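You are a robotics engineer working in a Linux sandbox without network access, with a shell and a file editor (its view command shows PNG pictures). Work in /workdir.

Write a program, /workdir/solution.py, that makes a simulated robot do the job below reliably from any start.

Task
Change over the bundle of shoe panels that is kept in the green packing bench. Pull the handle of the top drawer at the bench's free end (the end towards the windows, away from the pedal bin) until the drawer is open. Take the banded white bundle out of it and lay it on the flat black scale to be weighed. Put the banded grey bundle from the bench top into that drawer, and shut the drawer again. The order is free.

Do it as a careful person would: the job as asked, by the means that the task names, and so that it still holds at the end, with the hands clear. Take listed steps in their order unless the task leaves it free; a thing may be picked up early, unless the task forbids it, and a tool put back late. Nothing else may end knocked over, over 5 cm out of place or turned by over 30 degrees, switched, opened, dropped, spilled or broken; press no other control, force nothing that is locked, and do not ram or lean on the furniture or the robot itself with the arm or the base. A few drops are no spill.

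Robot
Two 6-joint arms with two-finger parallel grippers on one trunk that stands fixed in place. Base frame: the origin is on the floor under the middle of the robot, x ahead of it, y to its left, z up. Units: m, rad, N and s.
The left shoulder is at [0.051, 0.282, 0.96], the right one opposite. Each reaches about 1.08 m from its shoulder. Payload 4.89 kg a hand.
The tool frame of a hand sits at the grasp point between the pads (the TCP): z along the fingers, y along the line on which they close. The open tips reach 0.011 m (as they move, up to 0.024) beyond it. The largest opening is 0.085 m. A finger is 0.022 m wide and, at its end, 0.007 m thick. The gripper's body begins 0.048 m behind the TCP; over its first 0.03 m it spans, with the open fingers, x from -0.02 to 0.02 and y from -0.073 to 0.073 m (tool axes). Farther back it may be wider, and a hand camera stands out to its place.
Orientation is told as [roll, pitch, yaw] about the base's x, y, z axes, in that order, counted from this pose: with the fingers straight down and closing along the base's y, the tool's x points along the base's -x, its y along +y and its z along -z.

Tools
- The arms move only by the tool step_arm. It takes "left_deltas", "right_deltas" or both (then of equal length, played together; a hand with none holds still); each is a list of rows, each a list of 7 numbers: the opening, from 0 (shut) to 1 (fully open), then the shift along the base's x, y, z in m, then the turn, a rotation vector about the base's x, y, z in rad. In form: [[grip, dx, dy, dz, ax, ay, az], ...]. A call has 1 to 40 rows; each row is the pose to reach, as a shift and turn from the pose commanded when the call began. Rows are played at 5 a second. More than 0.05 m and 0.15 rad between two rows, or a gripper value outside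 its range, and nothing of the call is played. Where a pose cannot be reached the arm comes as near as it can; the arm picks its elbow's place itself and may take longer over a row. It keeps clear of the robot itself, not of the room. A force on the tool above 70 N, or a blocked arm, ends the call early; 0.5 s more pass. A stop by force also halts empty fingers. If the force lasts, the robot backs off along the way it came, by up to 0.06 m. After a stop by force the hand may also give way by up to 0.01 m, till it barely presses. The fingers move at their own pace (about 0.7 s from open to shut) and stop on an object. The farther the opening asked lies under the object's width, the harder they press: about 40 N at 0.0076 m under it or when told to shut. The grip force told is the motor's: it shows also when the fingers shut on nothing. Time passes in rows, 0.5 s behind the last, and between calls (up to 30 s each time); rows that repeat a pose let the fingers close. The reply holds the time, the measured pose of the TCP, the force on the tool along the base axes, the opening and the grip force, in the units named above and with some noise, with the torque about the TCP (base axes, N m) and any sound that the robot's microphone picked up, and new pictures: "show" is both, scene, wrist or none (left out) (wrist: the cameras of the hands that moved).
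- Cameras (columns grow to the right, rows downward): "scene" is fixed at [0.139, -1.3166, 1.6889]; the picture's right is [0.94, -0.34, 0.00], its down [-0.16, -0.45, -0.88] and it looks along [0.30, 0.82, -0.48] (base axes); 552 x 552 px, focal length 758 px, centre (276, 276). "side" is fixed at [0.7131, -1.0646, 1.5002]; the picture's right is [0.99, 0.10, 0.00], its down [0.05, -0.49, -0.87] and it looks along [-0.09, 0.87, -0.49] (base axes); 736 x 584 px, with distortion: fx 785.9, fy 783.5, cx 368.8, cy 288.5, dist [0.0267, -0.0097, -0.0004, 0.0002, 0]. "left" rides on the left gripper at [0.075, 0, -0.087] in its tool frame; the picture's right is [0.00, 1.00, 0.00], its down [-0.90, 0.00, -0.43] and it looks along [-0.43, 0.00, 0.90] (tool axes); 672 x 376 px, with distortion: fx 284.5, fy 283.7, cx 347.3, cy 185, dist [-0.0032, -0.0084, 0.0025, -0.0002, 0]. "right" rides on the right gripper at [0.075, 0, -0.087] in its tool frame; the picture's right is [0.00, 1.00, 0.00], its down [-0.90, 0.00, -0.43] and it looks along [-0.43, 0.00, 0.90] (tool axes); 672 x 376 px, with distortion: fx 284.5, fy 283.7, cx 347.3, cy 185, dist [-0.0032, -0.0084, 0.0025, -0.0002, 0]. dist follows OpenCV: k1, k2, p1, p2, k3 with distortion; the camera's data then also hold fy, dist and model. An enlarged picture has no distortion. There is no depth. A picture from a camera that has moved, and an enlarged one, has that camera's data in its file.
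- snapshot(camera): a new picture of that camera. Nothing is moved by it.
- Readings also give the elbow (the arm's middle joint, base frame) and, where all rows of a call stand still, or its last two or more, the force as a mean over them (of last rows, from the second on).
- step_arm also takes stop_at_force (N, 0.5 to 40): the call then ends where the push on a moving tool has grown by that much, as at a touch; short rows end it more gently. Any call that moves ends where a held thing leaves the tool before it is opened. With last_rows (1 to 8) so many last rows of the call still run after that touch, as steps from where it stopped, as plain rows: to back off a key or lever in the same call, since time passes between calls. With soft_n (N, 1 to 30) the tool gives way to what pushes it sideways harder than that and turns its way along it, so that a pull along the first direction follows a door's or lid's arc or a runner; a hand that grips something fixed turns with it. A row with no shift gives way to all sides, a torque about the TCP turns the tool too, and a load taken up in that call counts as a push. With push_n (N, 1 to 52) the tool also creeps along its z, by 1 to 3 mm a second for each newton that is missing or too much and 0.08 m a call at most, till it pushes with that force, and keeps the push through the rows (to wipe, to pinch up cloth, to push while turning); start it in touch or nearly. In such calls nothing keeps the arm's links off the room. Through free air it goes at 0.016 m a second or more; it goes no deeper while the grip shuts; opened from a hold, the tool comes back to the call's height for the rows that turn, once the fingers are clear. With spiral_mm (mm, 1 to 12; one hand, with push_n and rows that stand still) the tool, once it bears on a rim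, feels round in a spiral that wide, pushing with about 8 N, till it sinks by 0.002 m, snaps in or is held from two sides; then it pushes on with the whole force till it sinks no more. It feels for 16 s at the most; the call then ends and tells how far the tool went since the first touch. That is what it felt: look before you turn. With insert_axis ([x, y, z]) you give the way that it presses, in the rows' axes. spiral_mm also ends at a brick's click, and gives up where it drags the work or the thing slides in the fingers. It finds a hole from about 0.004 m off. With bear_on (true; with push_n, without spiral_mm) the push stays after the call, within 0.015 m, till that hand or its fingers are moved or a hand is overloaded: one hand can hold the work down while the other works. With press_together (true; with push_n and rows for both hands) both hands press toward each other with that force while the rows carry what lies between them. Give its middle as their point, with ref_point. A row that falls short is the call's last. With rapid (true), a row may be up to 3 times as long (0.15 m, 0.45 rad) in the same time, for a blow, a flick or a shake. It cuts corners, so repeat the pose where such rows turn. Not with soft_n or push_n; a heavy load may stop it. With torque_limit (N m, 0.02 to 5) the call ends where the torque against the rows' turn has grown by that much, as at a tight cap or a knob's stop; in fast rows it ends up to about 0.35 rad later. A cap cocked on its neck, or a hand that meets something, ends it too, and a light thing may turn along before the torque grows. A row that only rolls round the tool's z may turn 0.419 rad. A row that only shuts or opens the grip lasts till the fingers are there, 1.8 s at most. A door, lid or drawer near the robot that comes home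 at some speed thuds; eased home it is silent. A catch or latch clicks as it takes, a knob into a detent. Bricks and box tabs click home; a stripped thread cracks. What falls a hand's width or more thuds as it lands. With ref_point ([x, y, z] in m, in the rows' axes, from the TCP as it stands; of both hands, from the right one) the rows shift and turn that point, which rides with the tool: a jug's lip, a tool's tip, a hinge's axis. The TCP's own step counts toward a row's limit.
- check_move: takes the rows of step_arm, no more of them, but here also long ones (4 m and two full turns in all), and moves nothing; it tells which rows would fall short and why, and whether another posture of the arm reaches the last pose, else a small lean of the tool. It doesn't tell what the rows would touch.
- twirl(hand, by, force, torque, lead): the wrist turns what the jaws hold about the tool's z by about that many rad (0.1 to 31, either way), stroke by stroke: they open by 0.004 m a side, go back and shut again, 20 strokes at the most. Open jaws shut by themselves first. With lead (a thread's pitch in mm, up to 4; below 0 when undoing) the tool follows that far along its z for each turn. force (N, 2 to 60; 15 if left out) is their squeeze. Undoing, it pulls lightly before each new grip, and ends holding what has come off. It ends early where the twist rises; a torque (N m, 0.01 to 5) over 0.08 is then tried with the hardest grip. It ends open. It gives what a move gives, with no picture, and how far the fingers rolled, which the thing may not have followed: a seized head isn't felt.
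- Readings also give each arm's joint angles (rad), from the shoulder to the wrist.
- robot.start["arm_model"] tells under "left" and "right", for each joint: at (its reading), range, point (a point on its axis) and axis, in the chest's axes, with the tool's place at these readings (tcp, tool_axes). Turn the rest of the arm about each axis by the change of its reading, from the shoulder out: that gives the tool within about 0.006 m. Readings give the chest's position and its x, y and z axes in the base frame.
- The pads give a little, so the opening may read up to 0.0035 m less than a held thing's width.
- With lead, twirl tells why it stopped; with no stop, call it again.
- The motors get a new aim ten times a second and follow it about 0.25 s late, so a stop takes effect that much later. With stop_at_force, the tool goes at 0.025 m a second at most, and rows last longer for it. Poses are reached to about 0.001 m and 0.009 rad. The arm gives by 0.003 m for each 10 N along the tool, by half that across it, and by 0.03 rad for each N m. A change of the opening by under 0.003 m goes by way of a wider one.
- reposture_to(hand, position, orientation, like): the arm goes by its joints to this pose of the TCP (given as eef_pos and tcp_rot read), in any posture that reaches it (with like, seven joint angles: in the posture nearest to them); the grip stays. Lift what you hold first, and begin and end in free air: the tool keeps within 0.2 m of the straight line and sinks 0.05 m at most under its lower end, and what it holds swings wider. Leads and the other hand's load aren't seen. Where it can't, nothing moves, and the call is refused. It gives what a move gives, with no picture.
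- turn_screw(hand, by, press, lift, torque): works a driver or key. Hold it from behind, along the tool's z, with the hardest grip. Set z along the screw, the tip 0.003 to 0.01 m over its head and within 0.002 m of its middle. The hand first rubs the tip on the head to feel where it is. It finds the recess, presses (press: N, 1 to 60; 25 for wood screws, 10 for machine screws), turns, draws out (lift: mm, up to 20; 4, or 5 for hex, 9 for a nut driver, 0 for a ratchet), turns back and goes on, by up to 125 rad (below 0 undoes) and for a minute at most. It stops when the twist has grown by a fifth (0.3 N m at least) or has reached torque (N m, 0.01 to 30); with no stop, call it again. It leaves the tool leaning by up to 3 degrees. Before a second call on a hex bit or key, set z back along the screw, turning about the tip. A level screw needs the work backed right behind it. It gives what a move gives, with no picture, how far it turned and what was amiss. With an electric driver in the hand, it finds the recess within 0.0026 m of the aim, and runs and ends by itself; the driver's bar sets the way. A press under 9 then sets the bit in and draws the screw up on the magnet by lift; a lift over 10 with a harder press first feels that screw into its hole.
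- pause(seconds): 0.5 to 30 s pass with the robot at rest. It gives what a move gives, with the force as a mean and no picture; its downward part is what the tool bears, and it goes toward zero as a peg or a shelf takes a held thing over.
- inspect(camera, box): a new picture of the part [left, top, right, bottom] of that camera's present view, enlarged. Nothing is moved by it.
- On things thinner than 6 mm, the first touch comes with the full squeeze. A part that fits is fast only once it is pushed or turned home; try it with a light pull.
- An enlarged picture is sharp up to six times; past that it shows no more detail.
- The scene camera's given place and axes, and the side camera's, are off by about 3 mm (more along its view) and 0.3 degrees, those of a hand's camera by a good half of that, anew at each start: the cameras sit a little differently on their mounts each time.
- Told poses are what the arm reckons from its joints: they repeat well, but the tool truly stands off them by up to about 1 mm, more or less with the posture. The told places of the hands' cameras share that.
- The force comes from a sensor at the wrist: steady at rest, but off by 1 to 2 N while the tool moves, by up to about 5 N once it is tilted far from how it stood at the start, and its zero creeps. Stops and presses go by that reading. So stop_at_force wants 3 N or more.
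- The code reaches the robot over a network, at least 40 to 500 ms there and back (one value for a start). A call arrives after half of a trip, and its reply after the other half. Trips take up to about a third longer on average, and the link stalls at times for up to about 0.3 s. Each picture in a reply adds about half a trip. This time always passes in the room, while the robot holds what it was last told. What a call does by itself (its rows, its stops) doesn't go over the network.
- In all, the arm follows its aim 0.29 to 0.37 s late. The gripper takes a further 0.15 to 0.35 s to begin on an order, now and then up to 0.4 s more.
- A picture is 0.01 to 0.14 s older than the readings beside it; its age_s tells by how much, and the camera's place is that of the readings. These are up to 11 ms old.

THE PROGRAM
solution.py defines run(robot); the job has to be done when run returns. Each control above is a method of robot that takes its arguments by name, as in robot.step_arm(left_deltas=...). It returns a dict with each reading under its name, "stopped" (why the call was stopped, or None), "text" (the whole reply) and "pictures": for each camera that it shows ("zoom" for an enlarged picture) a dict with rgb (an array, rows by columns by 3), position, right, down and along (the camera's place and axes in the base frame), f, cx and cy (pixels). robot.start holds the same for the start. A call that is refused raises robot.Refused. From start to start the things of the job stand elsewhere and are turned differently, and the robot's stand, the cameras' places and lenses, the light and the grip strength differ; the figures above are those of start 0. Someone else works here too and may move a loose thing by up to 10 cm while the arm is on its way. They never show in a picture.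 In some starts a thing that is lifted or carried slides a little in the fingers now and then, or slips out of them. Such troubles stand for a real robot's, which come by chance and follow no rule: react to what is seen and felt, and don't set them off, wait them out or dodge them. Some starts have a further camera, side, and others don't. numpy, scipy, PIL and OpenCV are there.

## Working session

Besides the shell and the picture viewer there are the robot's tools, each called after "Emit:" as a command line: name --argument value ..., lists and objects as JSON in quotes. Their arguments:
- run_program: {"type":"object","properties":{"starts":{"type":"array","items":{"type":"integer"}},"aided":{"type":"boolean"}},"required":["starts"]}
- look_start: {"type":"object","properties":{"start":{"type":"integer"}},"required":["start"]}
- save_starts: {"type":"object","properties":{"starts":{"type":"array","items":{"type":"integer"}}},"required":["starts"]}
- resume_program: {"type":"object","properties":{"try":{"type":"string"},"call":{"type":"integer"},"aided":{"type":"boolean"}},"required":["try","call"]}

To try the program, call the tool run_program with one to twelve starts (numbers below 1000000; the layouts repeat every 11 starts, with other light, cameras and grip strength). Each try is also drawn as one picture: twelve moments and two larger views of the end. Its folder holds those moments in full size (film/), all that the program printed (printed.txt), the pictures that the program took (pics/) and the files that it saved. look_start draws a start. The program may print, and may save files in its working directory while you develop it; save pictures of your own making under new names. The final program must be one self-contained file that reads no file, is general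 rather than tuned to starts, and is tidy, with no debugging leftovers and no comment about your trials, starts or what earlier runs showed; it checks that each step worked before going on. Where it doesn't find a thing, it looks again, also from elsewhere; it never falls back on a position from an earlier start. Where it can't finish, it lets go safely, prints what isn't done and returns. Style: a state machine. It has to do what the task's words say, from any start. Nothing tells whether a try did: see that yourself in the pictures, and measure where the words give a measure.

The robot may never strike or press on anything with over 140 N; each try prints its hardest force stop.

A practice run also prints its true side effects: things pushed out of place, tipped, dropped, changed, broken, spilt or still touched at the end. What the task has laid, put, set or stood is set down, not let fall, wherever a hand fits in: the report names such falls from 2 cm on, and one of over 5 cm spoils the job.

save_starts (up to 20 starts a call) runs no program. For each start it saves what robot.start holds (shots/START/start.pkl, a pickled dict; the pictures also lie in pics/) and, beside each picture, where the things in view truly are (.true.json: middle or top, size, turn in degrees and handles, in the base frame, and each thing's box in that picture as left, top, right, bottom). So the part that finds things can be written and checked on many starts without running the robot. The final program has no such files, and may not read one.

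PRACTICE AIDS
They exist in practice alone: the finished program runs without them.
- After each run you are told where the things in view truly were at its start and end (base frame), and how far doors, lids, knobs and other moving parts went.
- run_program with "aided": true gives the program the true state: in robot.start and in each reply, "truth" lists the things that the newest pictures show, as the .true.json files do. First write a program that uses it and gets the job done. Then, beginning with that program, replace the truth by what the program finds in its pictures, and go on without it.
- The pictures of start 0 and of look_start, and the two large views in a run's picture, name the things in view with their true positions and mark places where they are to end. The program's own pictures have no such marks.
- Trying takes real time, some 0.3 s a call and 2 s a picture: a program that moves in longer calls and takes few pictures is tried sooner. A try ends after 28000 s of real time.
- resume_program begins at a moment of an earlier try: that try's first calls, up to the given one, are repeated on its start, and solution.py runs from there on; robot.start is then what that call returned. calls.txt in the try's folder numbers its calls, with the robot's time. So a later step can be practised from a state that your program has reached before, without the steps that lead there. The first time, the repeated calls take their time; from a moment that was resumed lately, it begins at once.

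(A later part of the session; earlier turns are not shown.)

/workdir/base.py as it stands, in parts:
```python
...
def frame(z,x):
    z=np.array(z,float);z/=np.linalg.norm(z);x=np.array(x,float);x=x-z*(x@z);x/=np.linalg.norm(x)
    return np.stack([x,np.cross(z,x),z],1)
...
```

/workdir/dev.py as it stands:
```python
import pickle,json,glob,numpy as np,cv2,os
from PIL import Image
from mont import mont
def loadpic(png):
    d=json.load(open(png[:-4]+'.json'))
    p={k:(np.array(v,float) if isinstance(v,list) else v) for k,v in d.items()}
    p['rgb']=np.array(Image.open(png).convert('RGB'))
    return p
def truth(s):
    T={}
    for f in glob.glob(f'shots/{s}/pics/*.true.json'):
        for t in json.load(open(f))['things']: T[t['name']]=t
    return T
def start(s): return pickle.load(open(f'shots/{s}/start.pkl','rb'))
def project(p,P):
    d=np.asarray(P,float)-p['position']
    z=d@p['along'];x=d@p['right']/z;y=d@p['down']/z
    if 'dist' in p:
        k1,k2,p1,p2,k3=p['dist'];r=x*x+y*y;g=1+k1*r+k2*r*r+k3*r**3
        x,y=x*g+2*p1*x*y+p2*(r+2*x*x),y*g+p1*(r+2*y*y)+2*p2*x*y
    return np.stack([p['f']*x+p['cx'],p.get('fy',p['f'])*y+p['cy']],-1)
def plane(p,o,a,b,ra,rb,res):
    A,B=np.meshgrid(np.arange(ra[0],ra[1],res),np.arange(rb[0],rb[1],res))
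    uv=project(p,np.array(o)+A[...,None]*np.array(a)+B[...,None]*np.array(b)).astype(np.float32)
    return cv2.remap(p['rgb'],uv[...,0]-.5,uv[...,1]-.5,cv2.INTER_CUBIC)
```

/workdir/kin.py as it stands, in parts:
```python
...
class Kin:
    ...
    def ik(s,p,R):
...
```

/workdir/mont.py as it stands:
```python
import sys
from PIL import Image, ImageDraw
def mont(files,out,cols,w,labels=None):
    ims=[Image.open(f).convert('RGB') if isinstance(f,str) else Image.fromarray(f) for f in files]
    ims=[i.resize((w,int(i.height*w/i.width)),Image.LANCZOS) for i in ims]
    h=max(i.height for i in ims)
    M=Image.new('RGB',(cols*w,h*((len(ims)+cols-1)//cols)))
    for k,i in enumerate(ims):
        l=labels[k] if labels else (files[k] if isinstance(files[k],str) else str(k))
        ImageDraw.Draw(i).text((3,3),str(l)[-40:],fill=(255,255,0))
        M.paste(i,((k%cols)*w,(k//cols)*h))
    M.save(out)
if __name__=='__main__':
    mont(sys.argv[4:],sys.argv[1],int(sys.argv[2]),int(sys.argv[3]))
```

Emit:
run_program --starts '[22,23,24,25,26,27,28,29,30,31,32]' --aided true

```text
start 22: the program ran to its end; ended at 37 s after 18 calls; force stops 0; side effects: none; picture: runs/004_start22/film.png
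truly, at the start (base frame, m): left top drawer middle [0.866, 0.173, 0.664], slid to 0.0 (shut 0.0, open 0.33); kitchen scale pan top [0.918, 0.112, 0.818], turned -45.0 degrees; banded grey bundle middle [0.721, 0.27, 0.829], turned 116.0 degrees
truly, at the end (base frame, m): left top drawer middle [0.633, -0.06, 0.664], slid to 0.33 (shut 0.0, open 0.33); banded white bundle middle [0.619, 0.07, 0.656], turned 101.0 degrees; kitchen scale pan top [0.918, 0.112, 0.818], turned -45.0 degrees; banded grey bundle middle [0.721, 0.27, 0.829], turned 116.0 degrees; band drawer top [0.679, -0.014, 0.632], turned 45.0 degrees; kitchen scale tare button middle [0.883, -0.001, 0.819], slid to -0.0 (shut 0.0, open 0.002); kitchen scale middle [0.905, 0.099, 0.809], turned -45.0 degrees
truly, parts that move: left top drawer slides from 0 (shut) to 330 (open) mm: 0 at the start, 0 to 330 on the way, 330 at the end; kitchen scale tare button slides from 0 (shut) to 2 (open) mm: -0 at the start, -0 to -0 on the way, -0 at the end; left cupboard door turns from 0 (shut) to 105 (open) degrees: 0 at the start, 0 to 0 on the way, 0 at the end
GO right [ 0.508 -0.188  0.701] -> [0.5078, -0.1877, 0.7011] [3.0, 4.3, 4.4] 0.0097 [-0.274, 1.014, 0.0, 2.402, 3.541, 0.515, 0.372] None 19.2
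GO right [ 0.487 -0.209  0.701] -> [0.4941, -0.2014, 0.7014] [2.3, 2.6, 5.8] 0.0097 [-0.323, 1.004, 0.0, 2.45, 3.494, 0.51, 0.276] stopped in row 10 (right hand): the force on the tool changed by as much as was asked; the commanded pose now lies on the row's line, as far along as the tool got 22.0
INFO banded white bundle 0.118 -0.062 146.0 0.33
INFO band drawer 0.22 -0.079 90.0 0.33

start 23: the program ran to its end; ended at 33 s after 18 calls; force stops 0; side effects: none; picture: runs/004_start23/film.png
truly, at the start (base frame, m): left top drawer middle [0.831, 0.208, 0.664], slid to 0.0 (shut 0.0, open 0.33); kitchen scale pan top [0.883, 0.147, 0.818], turned -45.0 degrees; banded grey bundle middle [0.748, 0.323, 0.829], turned -163.0 degrees; kitchen scale tare button middle [0.848, 0.034, 0.819], slid to -0.0 (shut 0.0, open 0.002)
truly, at the end (base frame, m): left top drawer middle [0.598, -0.025, 0.664], slid to 0.33 (shut 0.0, open 0.33); banded white bundle middle [0.476, 0.004, 0.656], turned 110.0 degrees; kitchen scale pan top [0.883, 0.147, 0.818], turned -45.0 degrees; banded grey bundle middle [0.748, 0.323, 0.829], turned -163.0 degrees; band drawer top [0.643, 0.021, 0.632], turned 45.0 degrees; kitchen scale tare button middle [0.848, 0.034, 0.819], slid to -0.0 (shut 0.0, open 0.002); kitchen scale middle [0.87, 0.134, 0.809], turned -45.0 degrees
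truly, parts that move: left top drawer slides from 0 (shut) to 330 (open) mm: 0 at the start, 0 to 330 on the way, 330 at the end; kitchen scale tare button slides from 0 (shut) to 2 (open) mm: -0 at the start, -0 to -0 on the way, -0 at the end; left cupboard door turns from 0 (shut) to 105 (open) degrees: 0 at the start, 0 to 0 on the way, 0 at the end
GO right None -> [0.6927, 0.0662, 0.7013] [2.3, 2.7, 3.7] 0.0096 [0.258, 1.204, 0.0, 1.545, 3.533, 0.77, 1.178] None 13.1
GO right [ 0.473 -0.153  0.701] -> [0.4732, -0.1532, 0.7012] [3.6, 4.5, 4.6] 0.0096 [-0.199, 1.094, 0.0, 2.447, 3.798, 0.529, 0.524] None 17.1
GO right [ 0.452 -0.174  0.701] -> [0.4595, -0.1667, 0.7012] [4.2, 1.3, 6.2] 0.0096 [-0.25, 1.094, 0.0, 2.501, 3.766, 0.518, 0.426] stopped in row 10 (right hand): the force on the tool changed by as much as was asked; the commanded pose now lies on the row's line, as far along as the tool got 19.6
INFO banded white bundle 0.113 -0.21 155.0 0.33
INFO band drawer 0.219 -0.079 90.0 0.33

start 24: the program ran to its end; ended at 37 s after 18 calls; force stops 0; side effects: none; picture: runs/004_start24/film.png
truly, at the start (base frame, m): left top drawer middle [0.866, 0.173, 0.664], slid to 0.0 (shut 0.0, open 0.33); kitchen scale pan top [0.918, 0.112, 0.818], turned -45.0 degrees; banded grey bundle middle [0.759, 0.178, 0.829], turned 123.0 degrees; kitchen scale tare button middle [0.883, -0.001, 0.819], slid to -0.0 (shut 0.0, open 0.002); kitchen scale middle [0.905, 0.099, 0.809], turned -45.0 degrees
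truly, at the end (base frame, m): left top drawer middle [0.633, -0.06, 0.664], slid to 0.33 (shut 0.0, open 0.33); banded white bundle middle [0.677, -0.066, 0.656], turned 15.0 degrees; kitchen scale pan top [0.918, 0.112, 0.818], turned -45.0 degrees; banded grey bundle middle [0.759, 0.178, 0.829], turned 123.0 degrees; band drawer top [0.679, -0.014, 0.632], turned 45.0 degrees; kitchen scale tare button middle [0.883, -0.001, 0.819], slid to -0.0 (shut 0.0, open 0.002); kitchen scale middle [0.905, 0.099, 0.809], turned -45.0 degrees
truly, parts that move: left top drawer slides from 0 (shut) to 330 (open) mm: 0 at the start, 0 to 330 on the way, 330 at the end; kitchen scale tare button slides from 0 (shut) to 2 (open) mm: -0 at the start, -0 to -0 on the way, -0 at the end; left cupboard door turns from 0 (shut) to 105 (open) degrees: 0 at the start, 0 to 0 on the way, 0 at the end
GO right [ 0.68  -0.084  0.898] -> [0.68, -0.0839, 0.8983] [1.2, -2.6, -3.2] 0.0853 [0.007, 0.648, 0.0, 1.932, 3.117, 0.614, 0.859] None 6.0
GO right [ 0.703 -0.038  0.742] -> [0.7027, -0.038, 0.7418] [0.9, -2.8, -3.4] 0.0853 [0.084, 1.059, 0.0, 1.733, 3.431, 0.651, 0.983] None 8.6
GO right [0.717 0.003 0.718] -> [0.7175, 0.0037, 0.7181] [0.6, -3.5, -3.4] 0.0304 [0.152, 1.143, 0.0, 1.604, 3.438, 0.7, 1.049] None 11.1
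GO right [0.727 0.031 0.701] -> [0.7265, 0.0314, 0.7011] [0.4, -3.3, -4.0] 0.0304 [0.192, 1.211, 0.0, 1.508, 3.459, 0.723, 1.117] None 13.5
GO right [ 0.508 -0.188  0.701] -> [0.5082, -0.187, 0.7012] [-0.4, 2.7, 5.1] 0.0097 [-0.3, 1.058, 0.0, 2.384, 3.496, 0.419, 0.269] None 19.4
GO right [ 0.487 -0.209  0.701] -> [0.4932, -0.2019, 0.7011] [-0.2, 0.9, 0.6] 0.0097 [-0.354, 1.035, 0.0, 2.438, 3.398, 0.417, 0.129] stopped in row 10 (right hand): the force on the tool changed by as much as was asked; the commanded pose now lies on the row's line, as far along as the tool got 22.2
GO right None -> [0.4932, -0.2019, 0.7011] [1.0, -3.5, -3.5] 0.0304 [-0.354, 1.033, 0.0, 2.438, 3.398, 0.419, 0.129] None 24.5
GO right [ 0.482 -0.235  0.721] -> [0.4824, -0.2357, 0.7197] [0.2, -3.1, -3.7] 0.0304 [-0.461, 0.895, 0.0, 2.506, 3.108, 0.44, -0.106] None 25.9
GO right [ 0.482 -0.235  1.021] -> [0.482, -0.2353, 1.0205] [0.7, -3.7, -3.3] 0.0304 [-0.459, -0.213, 0.0, 2.402, 1.899, 0.443, -0.103] None 28.5
INFO banded white bundle 0.255 -0.117 60.0 0.33
INFO band drawer 0.22 -0.079 90.0 0.33

start 25: the program ran to its end; ended at 32 s after 18 calls; force stops 0; side effects: none; picture: runs/004_start25/film.png
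truly, at the start (base frame, m): left top drawer middle [0.866, 0.173, 0.664], slid to 0.0 (shut 0.0, open 0.33); kitchen scale pan top [0.918, 0.112, 0.818], turned -45.0 degrees; banded grey bundle middle [0.691, 0.157, 0.829], turned -110.0 degrees; yellow tray middle [0.962, 0.438, 0.835], turned 45.0 degrees; kitchen scale middle [0.905, 0.099, 0.809], turned -45.0 degrees
truly, at the end (base frame, m): left top drawer middle [0.633, -0.06, 0.664], slid to 0.33 (shut 0.0, open 0.33); banded white bundle middle [0.637, 0.026, 0.656], turned -41.0 degrees; kitchen scale pan top [0.918, 0.112, 0.818], turned -45.0 degrees; banded grey bundle middle [0.691, 0.157, 0.829], turned -110.0 degrees; band drawer top [0.679, -0.014, 0.632], turned 45.0 degrees; kitchen scale tare button middle [0.883, -0.001, 0.819], slid to -0.0 (shut 0.0, open 0.002); kitchen scale middle [0.905, 0.099, 0.809], turned -45.0 degrees
truly, parts that move: left top drawer slides from 0 (shut) to 330 (open) mm: 0 at the start, 0 to 330 on the way, 330 at the end; kitchen scale tare button slides from 0 (shut) to 2 (open) mm: -0 at the start, -0 to -0 on the way, -0 at the end; left cupboard door turns from 0 (shut) to 105 (open) degrees: 0 at the start, 0 to 0 on the way, 0 at the end
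GO right [ 0.68  -0.084  0.898] -> [0.6794, -0.0838, 0.8975] [1.7, 1.6, -3.3] 0.0853 [0.007, 0.649, 0.0, 1.934, 3.121, 0.611, 0.862] None 5.4
GO right [0.717 0.003 0.718] -> [0.7176, 0.0031, 0.7173] [1.0, 1.0, -4.0] 0.0309 [0.15, 1.148, 0.0, 1.602, 3.447, 0.696, 1.061] None 9.5
GO right [0.727 0.031 0.701] -> [0.7272, 0.0317, 0.7014] [1.4, 1.6, -3.5] 0.0309 [0.194, 1.206, 0.0, 1.508, 3.444, 0.73, 1.101] None 11.6
GO right [ 0.508 -0.188  0.701] -> [0.5077, -0.1878, 0.7016] [2.7, 5.1, 0.4] 0.0097 [-0.274, 1.012, 0.0, 2.403, 3.54, 0.517, 0.372] None 17.2
GO right [ 0.487 -0.209  0.701] -> [0.4944, -0.2013, 0.7015] [2.1, 2.5, 1.4] 0.0097 [-0.323, 1.004, 0.0, 2.45, 3.494, 0.508, 0.274] stopped in row 9 (right hand): the force on the tool changed by as much as was asked; the commanded pose now lies on the row's line, as far along as the tool got 19.6
GO right [ 0.483 -0.234  0.721] -> [0.4827, -0.2347, 0.7193] [0.6, 1.7, -4.6] 0.0304 [-0.428, 0.881, 0.0, 2.525, 3.269, 0.518, 0.065] None 22.9
GO right [ 0.483 -0.234  1.021] -> [0.4831, -0.2348, 1.0214] [1.3, 1.2, -4.0] 0.0304 [-0.428, -0.236, 0.0, 2.4, 2.028, 0.52, 0.066] None 25.2
INFO banded white bundle 0.162 -0.08 4.0 0.33
INFO band drawer 0.22 -0.079 90.0 0.33

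start 26: the program ran to its end; ended at 34 s after 18 calls; force stops 0; side effects: none; picture: runs/004_start26/film.png
truly, at the start (base frame, m): left top drawer middle [0.866, 0.173, 0.664], slid to 0.0 (shut 0.0, open 0.33); kitchen scale pan top [0.918, 0.112, 0.818], turned -45.0 degrees; banded grey bundle middle [0.801, 0.275, 0.829], turned -171.0 degrees; yellow tray middle [0.962, 0.438, 0.835], turned 45.0 degrees; kitchen scale tare button middle [0.883, -0.001, 0.819], slid to -0.0 (shut 0.0, open 0.002); kitchen scale middle [0.905, 0.099, 0.809], turned -45.0 degrees
truly, at the end (base frame, m): left top drawer middle [0.633, -0.06, 0.664], slid to 0.33 (shut 0.0, open 0.33); banded white bundle middle [0.717, -0.093, 0.656], turned -144.0 degrees; kitchen scale pan top [0.918, 0.112, 0.818], turned -45.0 degrees; banded grey bundle middle [0.801, 0.275, 0.829], turned -171.0 degrees; band drawer top [0.679, -0.014, 0.632], turned 45.0 degrees; kitchen scale tare button middle [0.883, -0.001, 0.819], slid to -0.0 (shut 0.0, open 0.002); kitchen scale middle [0.905, 0.099, 0.809], turned -45.0 degrees
truly, parts that move: left top drawer slides from 0 (shut) to 330 (open) mm: 0 at the start, 0 to 330 on the way, 330 at the end; kitchen scale tare button slides from 0 (shut) to 2 (open) mm: -0 at the start, -0 to -0 on the way, -0 at the end; left cupboard door turns from 0 (shut) to 105 (open) degrees: 0 at the start, 0 to 0 on the way, 0 at the end
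GO right None -> [0.7273, 0.0311, 0.7015] [-1.1, 0.5, 4.3] 0.0096 [0.192, 1.208, 0.0, 1.506, 3.444, 0.721, 1.11] None 13.5
GO right [ 0.508 -0.188  0.701] -> [0.5083, -0.1879, 0.7015] [1.0, 1.4, 6.1] 0.0096 [-0.274, 1.007, 0.0, 2.4, 3.512, 0.511, 0.356] None 17.6
GO right [ 0.487 -0.209  0.701] -> [0.494, -0.2018, 0.7016] [-1.4, 2.2, 4.3] 0.0096 [-0.326, 0.995, 0.0, 2.449, 3.456, 0.504, 0.251] stopped in row 10 (right hand): the force on the tool changed by as much as was asked; the commanded pose now lies on the row's line, as far along as the tool got 20.3
INFO banded white bundle 0.303 -0.108 -99.0 0.33
INFO band drawer 0.22 -0.079 90.0 0.33

start 27: the program ran to its end; ended at 32 s after 18 calls; force stops 0; side effects: none; picture: runs/004_start27/film.png
truly, at the start (base frame, m): left top drawer middle [0.831, 0.138, 0.664], slid to 0.0 (shut 0.0, open 0.33); kitchen scale pan top [0.882, 0.076, 0.818], turned -45.0 degrees; banded grey bundle middle [0.688, 0.135, 0.829], turned -29.0 degrees; kitchen scale middle [0.87, 0.063, 0.809], turned -45.0 degrees; kitchen scale tare button middle [0.848, -0.036, 0.819], slid to -0.0 (shut 0.0, open 0.002); yellow tray middle [0.926, 0.403, 0.835], turned 45.0 degrees
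truly, at the end (base frame, m): left top drawer middle [0.598, -0.096, 0.664], slid to 0.33 (shut 0.0, open 0.33); banded white bundle middle [0.575, -0.076, 0.656], turned 17.0 degrees; kitchen scale pan top [0.882, 0.076, 0.818], turned -45.0 degrees; banded grey bundle middle [0.688, 0.135, 0.829], turned -29.0 degrees; band drawer top [0.643, -0.05, 0.632], turned 45.0 degrees; kitchen scale tare button middle [0.848, -0.036, 0.819], slid to -0.0 (shut 0.0, open 0.002); kitchen scale middle [0.87, 0.063, 0.809], turned -45.0 degrees
truly, parts that move: left top drawer slides from 0 (shut) to 330 (open) mm: 0 at the start, 0 to 330 on the way, 330 at the end; kitchen scale tare button slides from 0 (shut) to 2 (open) mm: -0 at the start, -0 to -0 on the way, -0 at the end; left cupboard door turns from 0 (shut) to 105 (open) degrees: 0 at the start, 0 to 0 on the way, 0 at the end
GO right [ 0.473 -0.223  0.701] -> [0.4735, -0.2225, 0.7015] [4.3, 0.1, 2.7] 0.0096 [-0.405, 0.972, 0.0, 2.52, 3.375, 0.515, 0.101] None 16.6
GO right [ 0.452 -0.244  0.701] -> [0.4589, -0.237, 0.7017] [3.3, -2.7, 2.0] 0.0096 [-0.468, 0.951, 0.0, 2.566, 3.293, 0.525, -0.019] stopped in row 10 (right hand): the force on the tool changed by as much as was asked; the commanded pose now lies on the row's line, as far along as the tool got 19.1
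INFO banded white bundle 0.19 -0.147 62.0 0.33
INFO band drawer 0.22 -0.08 90.0 0.33

start 28: the program ran to its end; ended at 30 s after 18 calls; force stops 0; side effects: none; picture: runs/004_start28/film.png
truly, at the start (base frame, m): left top drawer middle [0.796, 0.173, 0.664], slid to 0.0 (shut 0.0, open 0.33); kitchen scale pan top [0.847, 0.112, 0.818], turned -45.0 degrees; banded grey bundle middle [0.613, 0.191, 0.829], turned -83.0 degrees; kitchen scale tare button middle [0.812, -0.001, 0.819], slid to -0.0 (shut 0.0, open 0.002)
truly, at the end (base frame, m): left top drawer middle [0.584, -0.038, 0.664], slid to 0.2987 (shut 0.0, open 0.33); banded white bundle middle [0.636, -0.021, 0.656], turned -51.0 degrees; kitchen scale pan top [0.847, 0.112, 0.818], turned -45.0 degrees; banded grey bundle middle [0.613, 0.191, 0.829], turned -83.0 degrees; band drawer top [0.63, 0.008, 0.632], turned 45.0 degrees; kitchen scale tare button middle [0.812, -0.001, 0.819], slid to -0.0 (shut 0.0, open 0.002); kitchen scale middle [0.834, 0.099, 0.809], turned -45.0 degrees
truly, parts that move: left top drawer slides from 0 (shut) to 330 (open) mm: 0 at the start, 0 to 313.1 on the way, 298.7 at the end; kitchen scale tare button slides from 0 (shut) to 2 (open) mm: -0 at the start, -0 to -0 on the way, -0 at the end; left cupboard door turns from 0 (shut) to 105 (open) degrees: 0 at the start, 0 to 0 on the way, 0 at the end
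GO right [ 0.609 -0.084  0.898] -> [0.6083, -0.0844, 0.898] [1.4, -3.5, 1.5] 0.085 [0.007, 0.56, 0.0, 2.142, 3.252, 0.616, 0.871] None 5.0
GO right [ 0.632 -0.038  0.742] -> [0.6314, -0.0372, 0.7422] [0.5, -3.8, 1.6] 0.085 [0.098, 1.011, 0.0, 1.932, 3.58, 0.66, 0.983] None 6.8
GO right [0.646 0.003 0.718] -> [0.6467, 0.003, 0.7181] [0.9, -3.7, 1.3] 0.0304 [0.168, 1.103, 0.0, 1.801, 3.62, 0.703, 1.086] None 8.7
GO right None -> [0.6565, 0.0312, 0.7016] [1.1, -2.0, 3.9] 0.0097 [0.216, 1.161, 0.0, 1.709, 3.627, 0.738, 1.136] None 12.5
GO right [ 0.437 -0.188  0.701] -> [0.4374, -0.1877, 0.7016] [4.0, -1.3, 7.9] 0.0097 [-0.342, 1.091, 0.0, 2.585, 3.676, 0.506, 0.23] None 16.4
GO right [ 0.416 -0.209  0.701] -> [0.4355, -0.1896, 0.7013] [3.4, -1.3, 7.0] 0.0097 [-0.351, 1.089, 0.0, 2.594, 3.667, 0.508, 0.213] None 17.8
GO right None -> [0.4355, -0.1896, 0.7014] [1.3, -3.6, 1.2] 0.0304 [-0.353, 1.089, 0.0, 2.594, 3.667, 0.508, 0.215] None 19.9
GO right [ 0.424 -0.222  0.721] -> [0.4341, -0.1918, 0.7026] [0.9, -3.5, 1.6] 0.0304 [-0.358, 1.086, 0.0, 2.602, 3.674, 0.515, 0.204] None 20.9
INFO banded white bundle 0.245 -0.064 -6.0 0.2987
INFO band drawer 0.22 -0.048 90.0 0.2987

start 29: the program ran to its end; ended at 36 s after 18 calls; force stops 0; side effects: none; picture: runs/004_start29/film.png
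truly, at the start (base frame, m): left top drawer middle [0.866, 0.173, 0.664], slid to 0.0 (shut 0.0, open 0.33); kitchen scale pan top [0.918, 0.112, 0.818], turned -45.0 degrees; banded grey bundle middle [0.696, 0.211, 0.829], turned -94.0 degrees
truly, at the end (base frame, m): left top drawer middle [0.633, -0.06, 0.664], slid to 0.33 (shut 0.0, open 0.33); banded white bundle middle [0.587, -0.071, 0.656], turned 155.0 degrees; kitchen scale pan top [0.918, 0.112, 0.818], turned -45.0 degrees; banded grey bundle middle [0.696, 0.211, 0.829], turned -94.0 degrees; band drawer top [0.679, -0.014, 0.632], turned 45.0 degrees; kitchen scale tare button middle [0.883, -0.001, 0.819], slid to -0.0 (shut 0.0, open 0.002); kitchen scale middle [0.905, 0.099, 0.809], turned -45.0 degrees
truly, parts that move: left top drawer slides from 0 (shut) to 330 (open) mm: 0 at the start, 0 to 330 on the way, 330 at the end; kitchen scale tare button slides from 0 (shut) to 2 (open) mm: -0 at the start, -0 to -0 on the way, -0 at the end; left cupboard door turns from 0 (shut) to 105 (open) degrees: 0 at the start, 0 to 0 on the way, 0 at the end
GO right [ 0.508 -0.188  0.701] -> [0.5082, -0.1875, 0.7016] [2.4, 2.7, 2.5] 0.0095 [-0.276, 1.012, 0.0, 2.402, 3.529, 0.51, 0.363] None 19.5
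GO right [ 0.487 -0.209  0.701] -> [0.494, -0.2017, 0.7016] [1.6, 1.2, 4.3] 0.0095 [-0.326, 1.004, 0.0, 2.45, 3.478, 0.501, 0.26] stopped in row 10 (right hand): the force on the tool changed by as much as was asked; the commanded pose now lies on the row's line, as far along as the tool got 22.2
INFO banded white bundle 0.195 -0.184 200.0 0.33
INFO band drawer 0.22 -0.079 90.0 0.33

start 30: the program ran to its end; ended at 32 s after 18 calls; force stops 0; side effects: none; picture: runs/004_start30/film.png
truly, at the start (base frame, m): left top drawer middle [0.831, 0.208, 0.664], slid to 0.0 (shut 0.0, open 0.33); kitchen scale pan top [0.883, 0.147, 0.818], turned -45.0 degrees; banded grey bundle middle [0.758, 0.31, 0.829], turned 45.0 degrees; yellow tray middle [0.926, 0.474, 0.835], turned 45.0 degrees; kitchen scale middle [0.87, 0.134, 0.809], turned -45.0 degrees; kitchen scale tare button middle [0.848, 0.034, 0.819], slid to -0.0 (shut 0.0, open 0.002); green tray middle [1.061, 0.339, 0.835], turned 45.0 degrees
truly, at the end (base frame, m): left top drawer middle [0.598, -0.025, 0.664], slid to 0.33 (shut 0.0, open 0.33); banded white bundle middle [0.579, 0.024, 0.656], turned -13.0 degrees; kitchen scale pan top [0.883, 0.147, 0.818], turned -45.0 degrees; banded grey bundle middle [0.758, 0.31, 0.829], turned 45.0 degrees; band drawer top [0.643, 0.021, 0.632], turned 45.0 degrees; kitchen scale tare button middle [0.848, 0.034, 0.819], slid to -0.0 (shut 0.0, open 0.002); kitchen scale middle [0.87, 0.134, 0.809], turned -45.0 degrees
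truly, parts that move: left top drawer slides from 0 (shut) to 330 (open) mm: 0 at the start, 0 to 330 on the way, 330 at the end; kitchen scale tare button slides from 0 (shut) to 2 (open) mm: -0 at the start, -0 to -0 on the way, -0 at the end; left cupboard door turns from 0 (shut) to 105 (open) degrees: 0 at the start, 0 to 0 on the way, 0 at the end
GO right [ 0.473 -0.153  0.701] -> [0.4732, -0.1516, 0.7018] [1.7, 6.4, 5.4] 0.0095 [-0.195, 1.093, 0.0, 2.445, 3.796, 0.527, 0.525] None 16.6
GO right [ 0.452 -0.174  0.701] -> [0.4584, -0.1665, 0.7017] [2.9, 3.5, 3.2] 0.0095 [-0.251, 1.093, 0.0, 2.505, 3.758, 0.517, 0.417] stopped in row 10 (right hand): the force on the tool changed by as much as was asked; the commanded pose now lies on the row's line, as far along as the tool got 19.1
INFO banded white bundle 0.172 -0.123 32.0 0.33
INFO band drawer 0.219 -0.079 90.0 0.33

start 31: the program ran to its end; ended at 31 s after 18 calls; force stops 0; side effects: none; picture: runs/004_start31/film.png
truly, at the start (base frame, m): left top drawer middle [0.902, 0.208, 0.664], slid to 0.0 (shut 0.0, open 0.33); kitchen scale pan top [0.953, 0.147, 0.818], turned -45.0 degrees; banded grey bundle middle [0.73, 0.195, 0.829], turned -109.0 degrees
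truly, at the end (base frame, m): left top drawer middle [0.668, -0.025, 0.664], slid to 0.33 (shut 0.0, open 0.33); banded white bundle middle [0.707, -0.043, 0.656], turned 84.0 degrees; kitchen scale pan top [0.953, 0.147, 0.818], turned -45.0 degrees; banded grey bundle middle [0.73, 0.195, 0.829], turned -109.0 degrees; band drawer top [0.714, 0.021, 0.632], turned 45.0 degrees; kitchen scale tare button middle [0.919, 0.034, 0.819], slid to -0.0 (shut 0.0, open 0.002); kitchen scale middle [0.94, 0.134, 0.809], turned -45.0 degrees
truly, parts that move: left top drawer slides from 0 (shut) to 330 (open) mm: 0 at the start, 0 to 330 on the way, 330 at the end; kitchen scale tare button slides from 0 (shut) to 2 (open) mm: -0 at the start, -0 to -0 on the way, -0 at the end; left cupboard door turns from 0 (shut) to 105 (open) degrees: 0 at the start, 0 to 0 on the way, 0 at the end
GO right None -> [0.7625, 0.0662, 0.7019] [1.8, 1.9, 3.3] 0.0095 [0.23, 1.272, 0.0, 1.325, 3.368, 0.744, 1.159] None 12.4
GO right [ 0.543 -0.153  0.701] -> [0.5429, -0.1533, 0.7018] [3.0, 2.3, 8.3] 0.0095 [-0.166, 1.042, 0.0, 2.272, 3.622, 0.532, 0.585] None 16.3
GO right [ 0.522 -0.174  0.701] -> [0.5295, -0.167, 0.7018] [1.8, 1.9, 6.5] 0.0095 [-0.208, 1.033, 0.0, 2.323, 3.592, 0.517, 0.503] stopped in row 9 (right hand): the force on the tool changed by as much as was asked; the commanded pose now lies on the row's line, as far along as the tool got 18.7
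INFO banded white bundle 0.26 -0.129 129.0 0.33
INFO band drawer 0.22 -0.079 90.0 0.33

start 32: the program ran to its end; ended at 35 s after 18 calls; force stops 0; side effects: none; picture: runs/004_start32/film.png
truly, at the start (base frame, m): left top drawer middle [0.902, 0.138, 0.664], slid to 0.0 (shut 0.0, open 0.33); kitchen scale pan top [0.953, 0.076, 0.818], turned -45.0 degrees; banded grey bundle middle [0.771, 0.157, 0.829], turned 106.0 degrees
truly, at the end (base frame, m): left top drawer middle [0.668, -0.096, 0.664], slid to 0.33 (shut 0.0, open 0.33); banded white bundle middle [0.738, -0.116, 0.656], turned 12.0 degrees; kitchen scale pan top [0.953, 0.076, 0.818], turned -45.0 degrees; banded grey bundle middle [0.771, 0.157, 0.829], turned 106.0 degrees; band drawer top [0.714, -0.05, 0.632], turned 45.0 degrees; kitchen scale tare button middle [0.919, -0.036, 0.819], slid to -0.0 (shut 0.0, open 0.002); kitchen scale middle [0.94, 0.063, 0.809], turned -45.0 degrees
truly, parts that move: left top drawer slides from 0 (shut) to 330 (open) mm: 0 at the start, 0 to 330 on the way, 330 at the end; kitchen scale tare button slides from 0 (shut) to 2 (open) mm: -0 at the start, -0 to -0 on the way, -0 at the end; left cupboard door turns from 0 (shut) to 105 (open) degrees: 0 at the start, 0 to 0 on the way, 0 at the end
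GO right [ 0.543 -0.223  0.701] -> [0.5438, -0.2229, 0.7017] [5.1, -0.3, 5.7] 0.0096 [-0.335, 0.956, 0.0, 2.332, 3.306, 0.506, 0.25] None 18.7
GO right [ 0.522 -0.244  0.701] -> [0.5294, -0.2373, 0.7018] [3.0, 0.6, 3.4] 0.0096 [-0.386, 0.937, 0.0, 2.379, 3.25, 0.506, 0.152] stopped in row 10 (right hand): the force on the tool changed by as much as was asked; the commanded pose now lies on the row's line, as far along as the tool got 21.6
INFO banded white bundle 0.284 -0.109 57.0 0.33
INFO band drawer 0.221 -0.079 90.0 0.33
```

```bash
cd /workdir; cat > t1.py <<'E'
from kin import *
from dev import *
np.set_printoptions(precision=3,suppress=True,linewidth=200)
S=start(0);K={h:Kin(S['arm_model'][h],np.array(S['chest position'])) for h in('left','right')}
n=np.array([-1,-1,0])/2**.5;t=np.array([1,-1,0])/2**.5
for H in(np.array([.658,.036,.698]),):
 for a in np.radians([24,28]):
  for y in np.radians([20,25,30,35]):
    z=(-n*np.cos(a)-UP*np.sin(a))*np.cos(y)-t*np.sin(y)
    o=[K['right'].ik(H+n*d+t*.012-z*b,frame(z,-t)) for d,b in((0,0),(.25,0),(.34,0.006),(.33,.045))]
    print(round(np.degrees(a)),round(np.degrees(y)),[x[0][3:5] for x in o],o[2][4],o[3][4])
ims=[]
for s in (22,23,26,31):
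    P=dict((p[0],p[1]) for p in pickle.load(open(f'runs/004_start{s}/pics.pkl','rb')))
    ims+=[P[k]['rgb'] for k in('bench','obs','drawer')]
ims+=[P[k]['rgb'] for k in('h0','h1')]
mont(ims,'v/a.png',3,600)
E
python3 t1.py
```

```text
24 20 [array([3.846, 0.709]), array([4.039, 0.438]), array([3.559, 0.408]), array([3.237, 0.448])] [ 0.185 -0.492  0.819] [ 0.178 -0.506  0.855]
24 25 [array([3.754, 0.611]), array([3.763, 0.388]), array([3.193, 0.425]), array([2.906, 0.475])] [ 0.211 -0.505  0.834] [ 0.208 -0.523  0.863]
24 30 [array([3.64, 0.52]), array([3.43, 0.36]), array([2.871, 0.451]), array([2.634, 0.507])] [ 0.24  -0.518  0.844] [ 0.239 -0.539  0.868]
24 35 [array([3.494, 0.436]), array([3.065, 0.353]), array([2.599, 0.484]), array([2.409, 0.541])] [ 0.27  -0.53   0.851] [ 0.272 -0.553  0.87 ]
28 20 [array([3.742, 0.738]), array([3.947, 0.498]), array([3.595, 0.467]), array([3.311, 0.496])] [ 0.191 -0.49   0.827] [ 0.182 -0.503  0.862]
28 25 [array([3.647, 0.643]), array([3.69 , 0.449]), array([3.252, 0.476]), array([2.983, 0.516])] [ 0.215 -0.502  0.841] [ 0.211 -0.519  0.871]
28 30 [array([3.529, 0.554]), array([3.391, 0.419]), array([2.941, 0.495]), array([2.707, 0.542])] [ 0.242 -0.514  0.851] [ 0.241 -0.534  0.876]
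28 35 [array([3.382, 0.473]), array([3.066, 0.407]), array([2.671, 0.521]), array([2.476, 0.571])] [ 0.271 -0.526  0.857] [ 0.273 -0.548  0.879]
```

View /workdir/v/a.png

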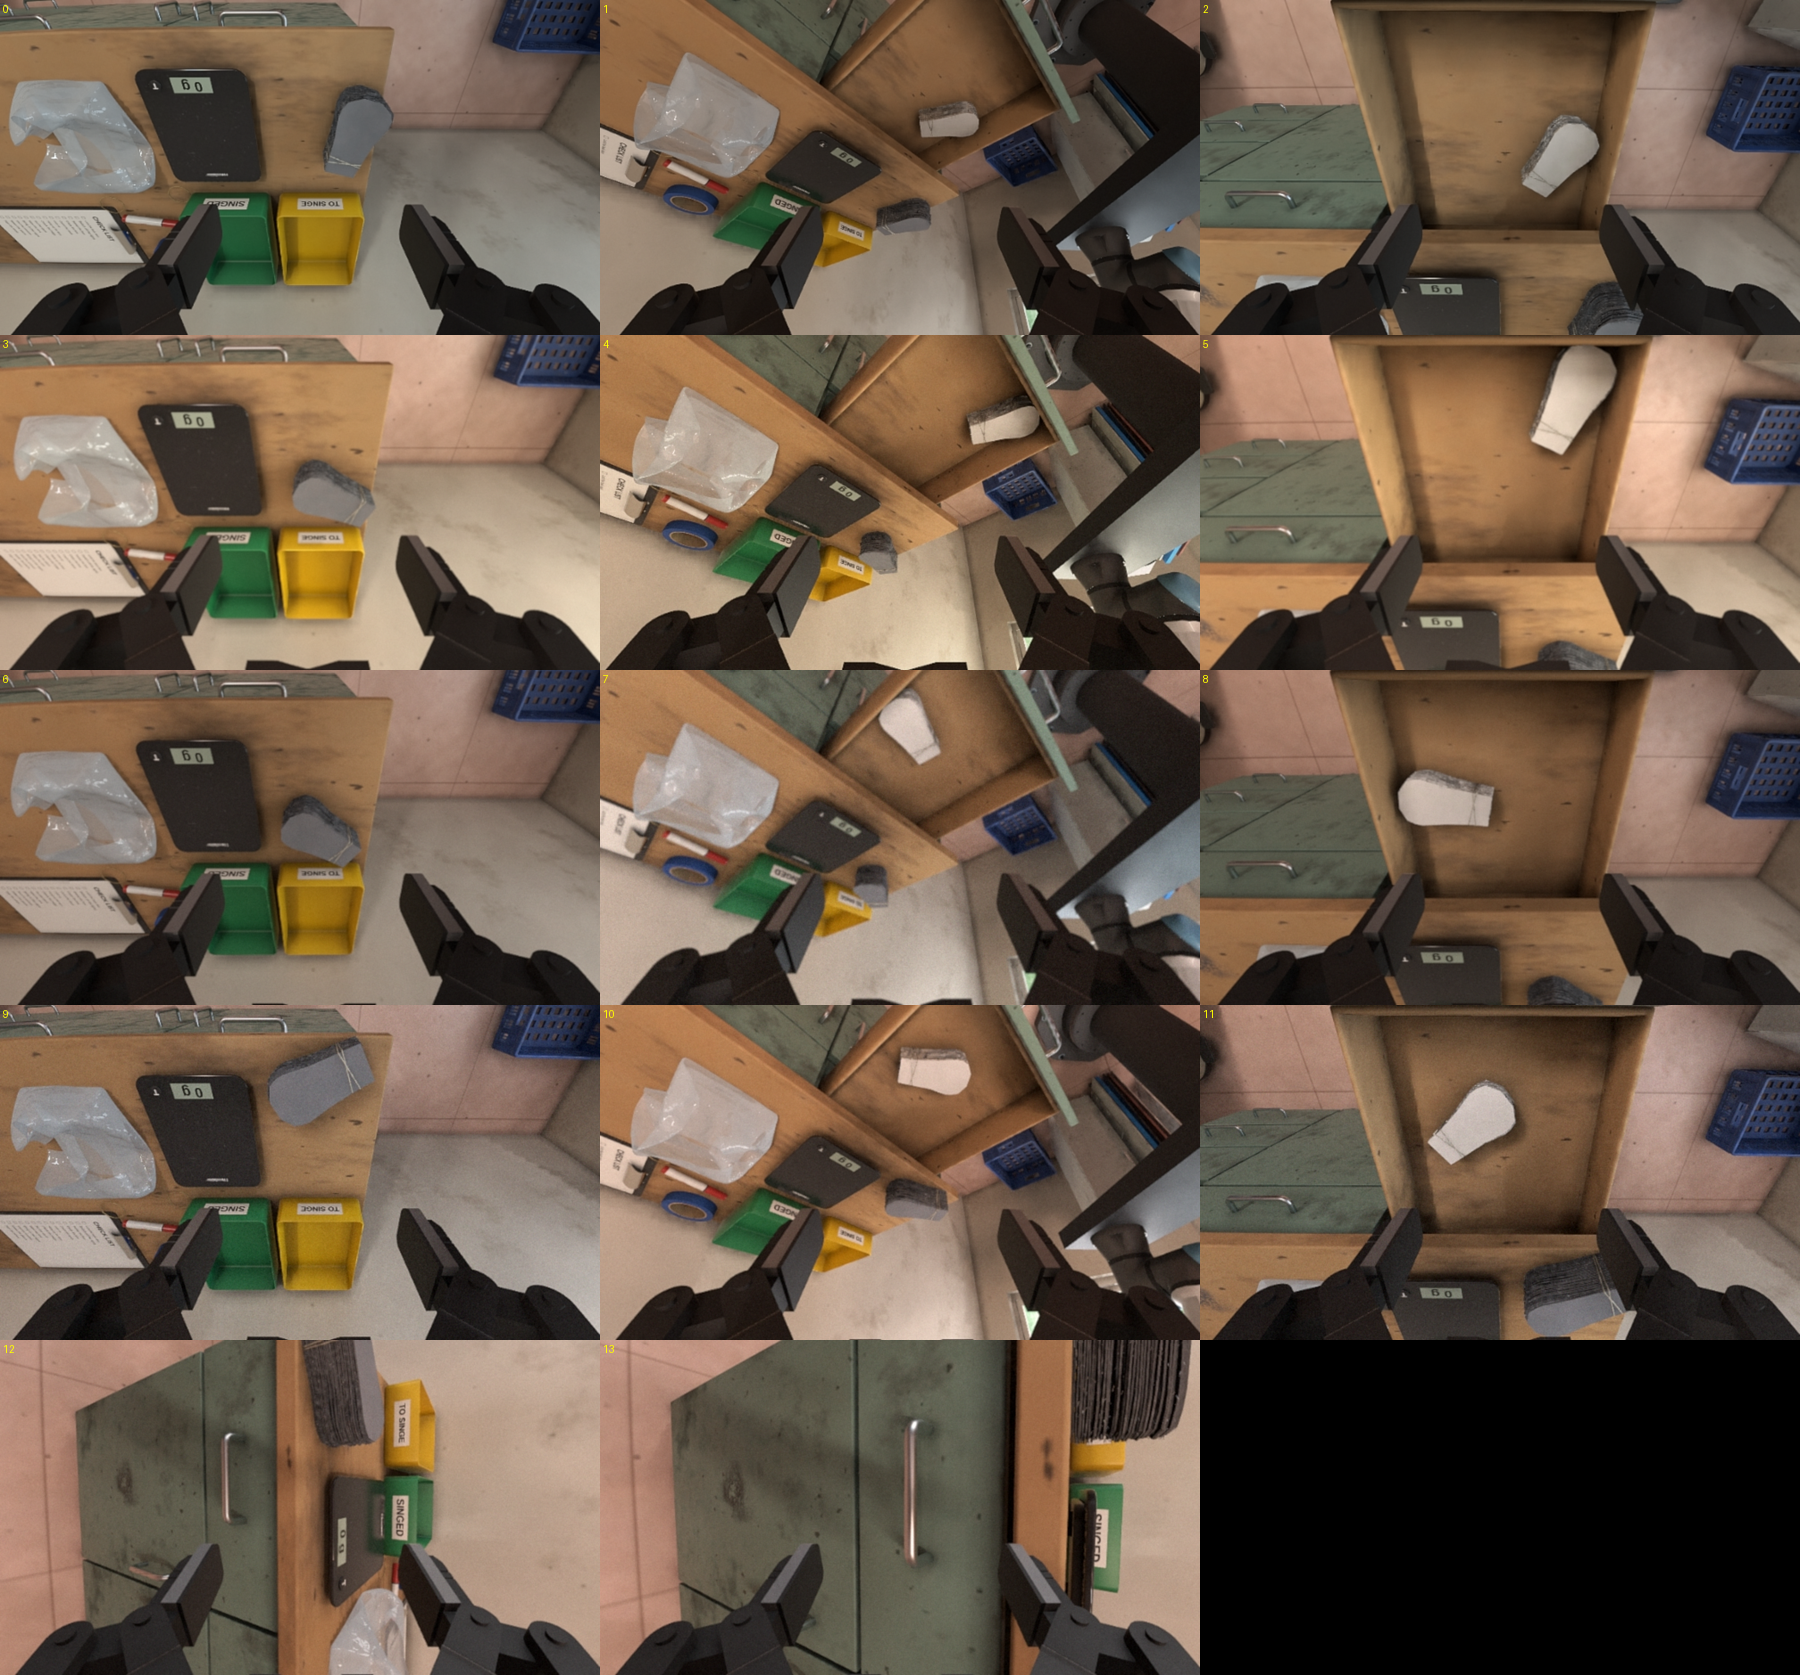

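```bash
cd /workdir; cat > t1.py <<'E'
from dev import *
ims=[]
D={s:dict((p[0],(p[1],{t['name']:t for t in p[2]})) for p in pickle.load(open(f'runs/004_start{s}/pics.pkl','rb'))) for s in range(22,33)}
def grid(im,k0,k1,st):
    im=np.ascontiguousarray(im.astype(np.uint8))
    for k in range(-20,21):
        cv2.line(im,(k0+k*st,0),(k0+k*st,999),(0,255,255) if k==0 else (120,120,255),1);cv2.line(im,(0,k1+k*st),(999,k1+k*st),(0,255,255) if k==0 else (120,120,255),1)
    return im
for tag,name in(('drawer','banded white bundle'),('bench','banded grey bundle')):
    A=[]
    for s in D:
        p,T=D[s][tag];w=T[name];y=np.radians(w['yaw']);c=np.array(w['centre']);c[2]=w['foot_top_z'][1]
        A.append(plane(p,c,[np.cos(y),np.sin(y),0],[np.sin(y),-np.cos(y),0],(-.09,.09),(-.09,.09),.0004))
    ims.append(grid(np.mean(A,0),225,225,25))
s2=2**-.5
for tag,z in(('drawer',.632),('drawer',.75),('obs',.75),('bench',.8)):
    A=[]
    for s in D:
        if s==28:continue
        p,T=D[s][tag];H=np.array(D[s]['bench'][1]['left top drawer']['handles'][0]);C=H+np.array([-.22*s2+.008*s2,.22*s2+.008*s2,0]);C[2]=z
        A.append(plane(p,C,[s2,-s2,0],[-s2,-s2,0],(-.02,.43),(-.1,.35) if tag!='bench' else (-.4,.05),.001))
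    ims.append(grid(np.mean(A,0),20,100,50))
mont(ims,'v/a.png',3,450)
E
python3 t1.py
```

```text
(no output)
```

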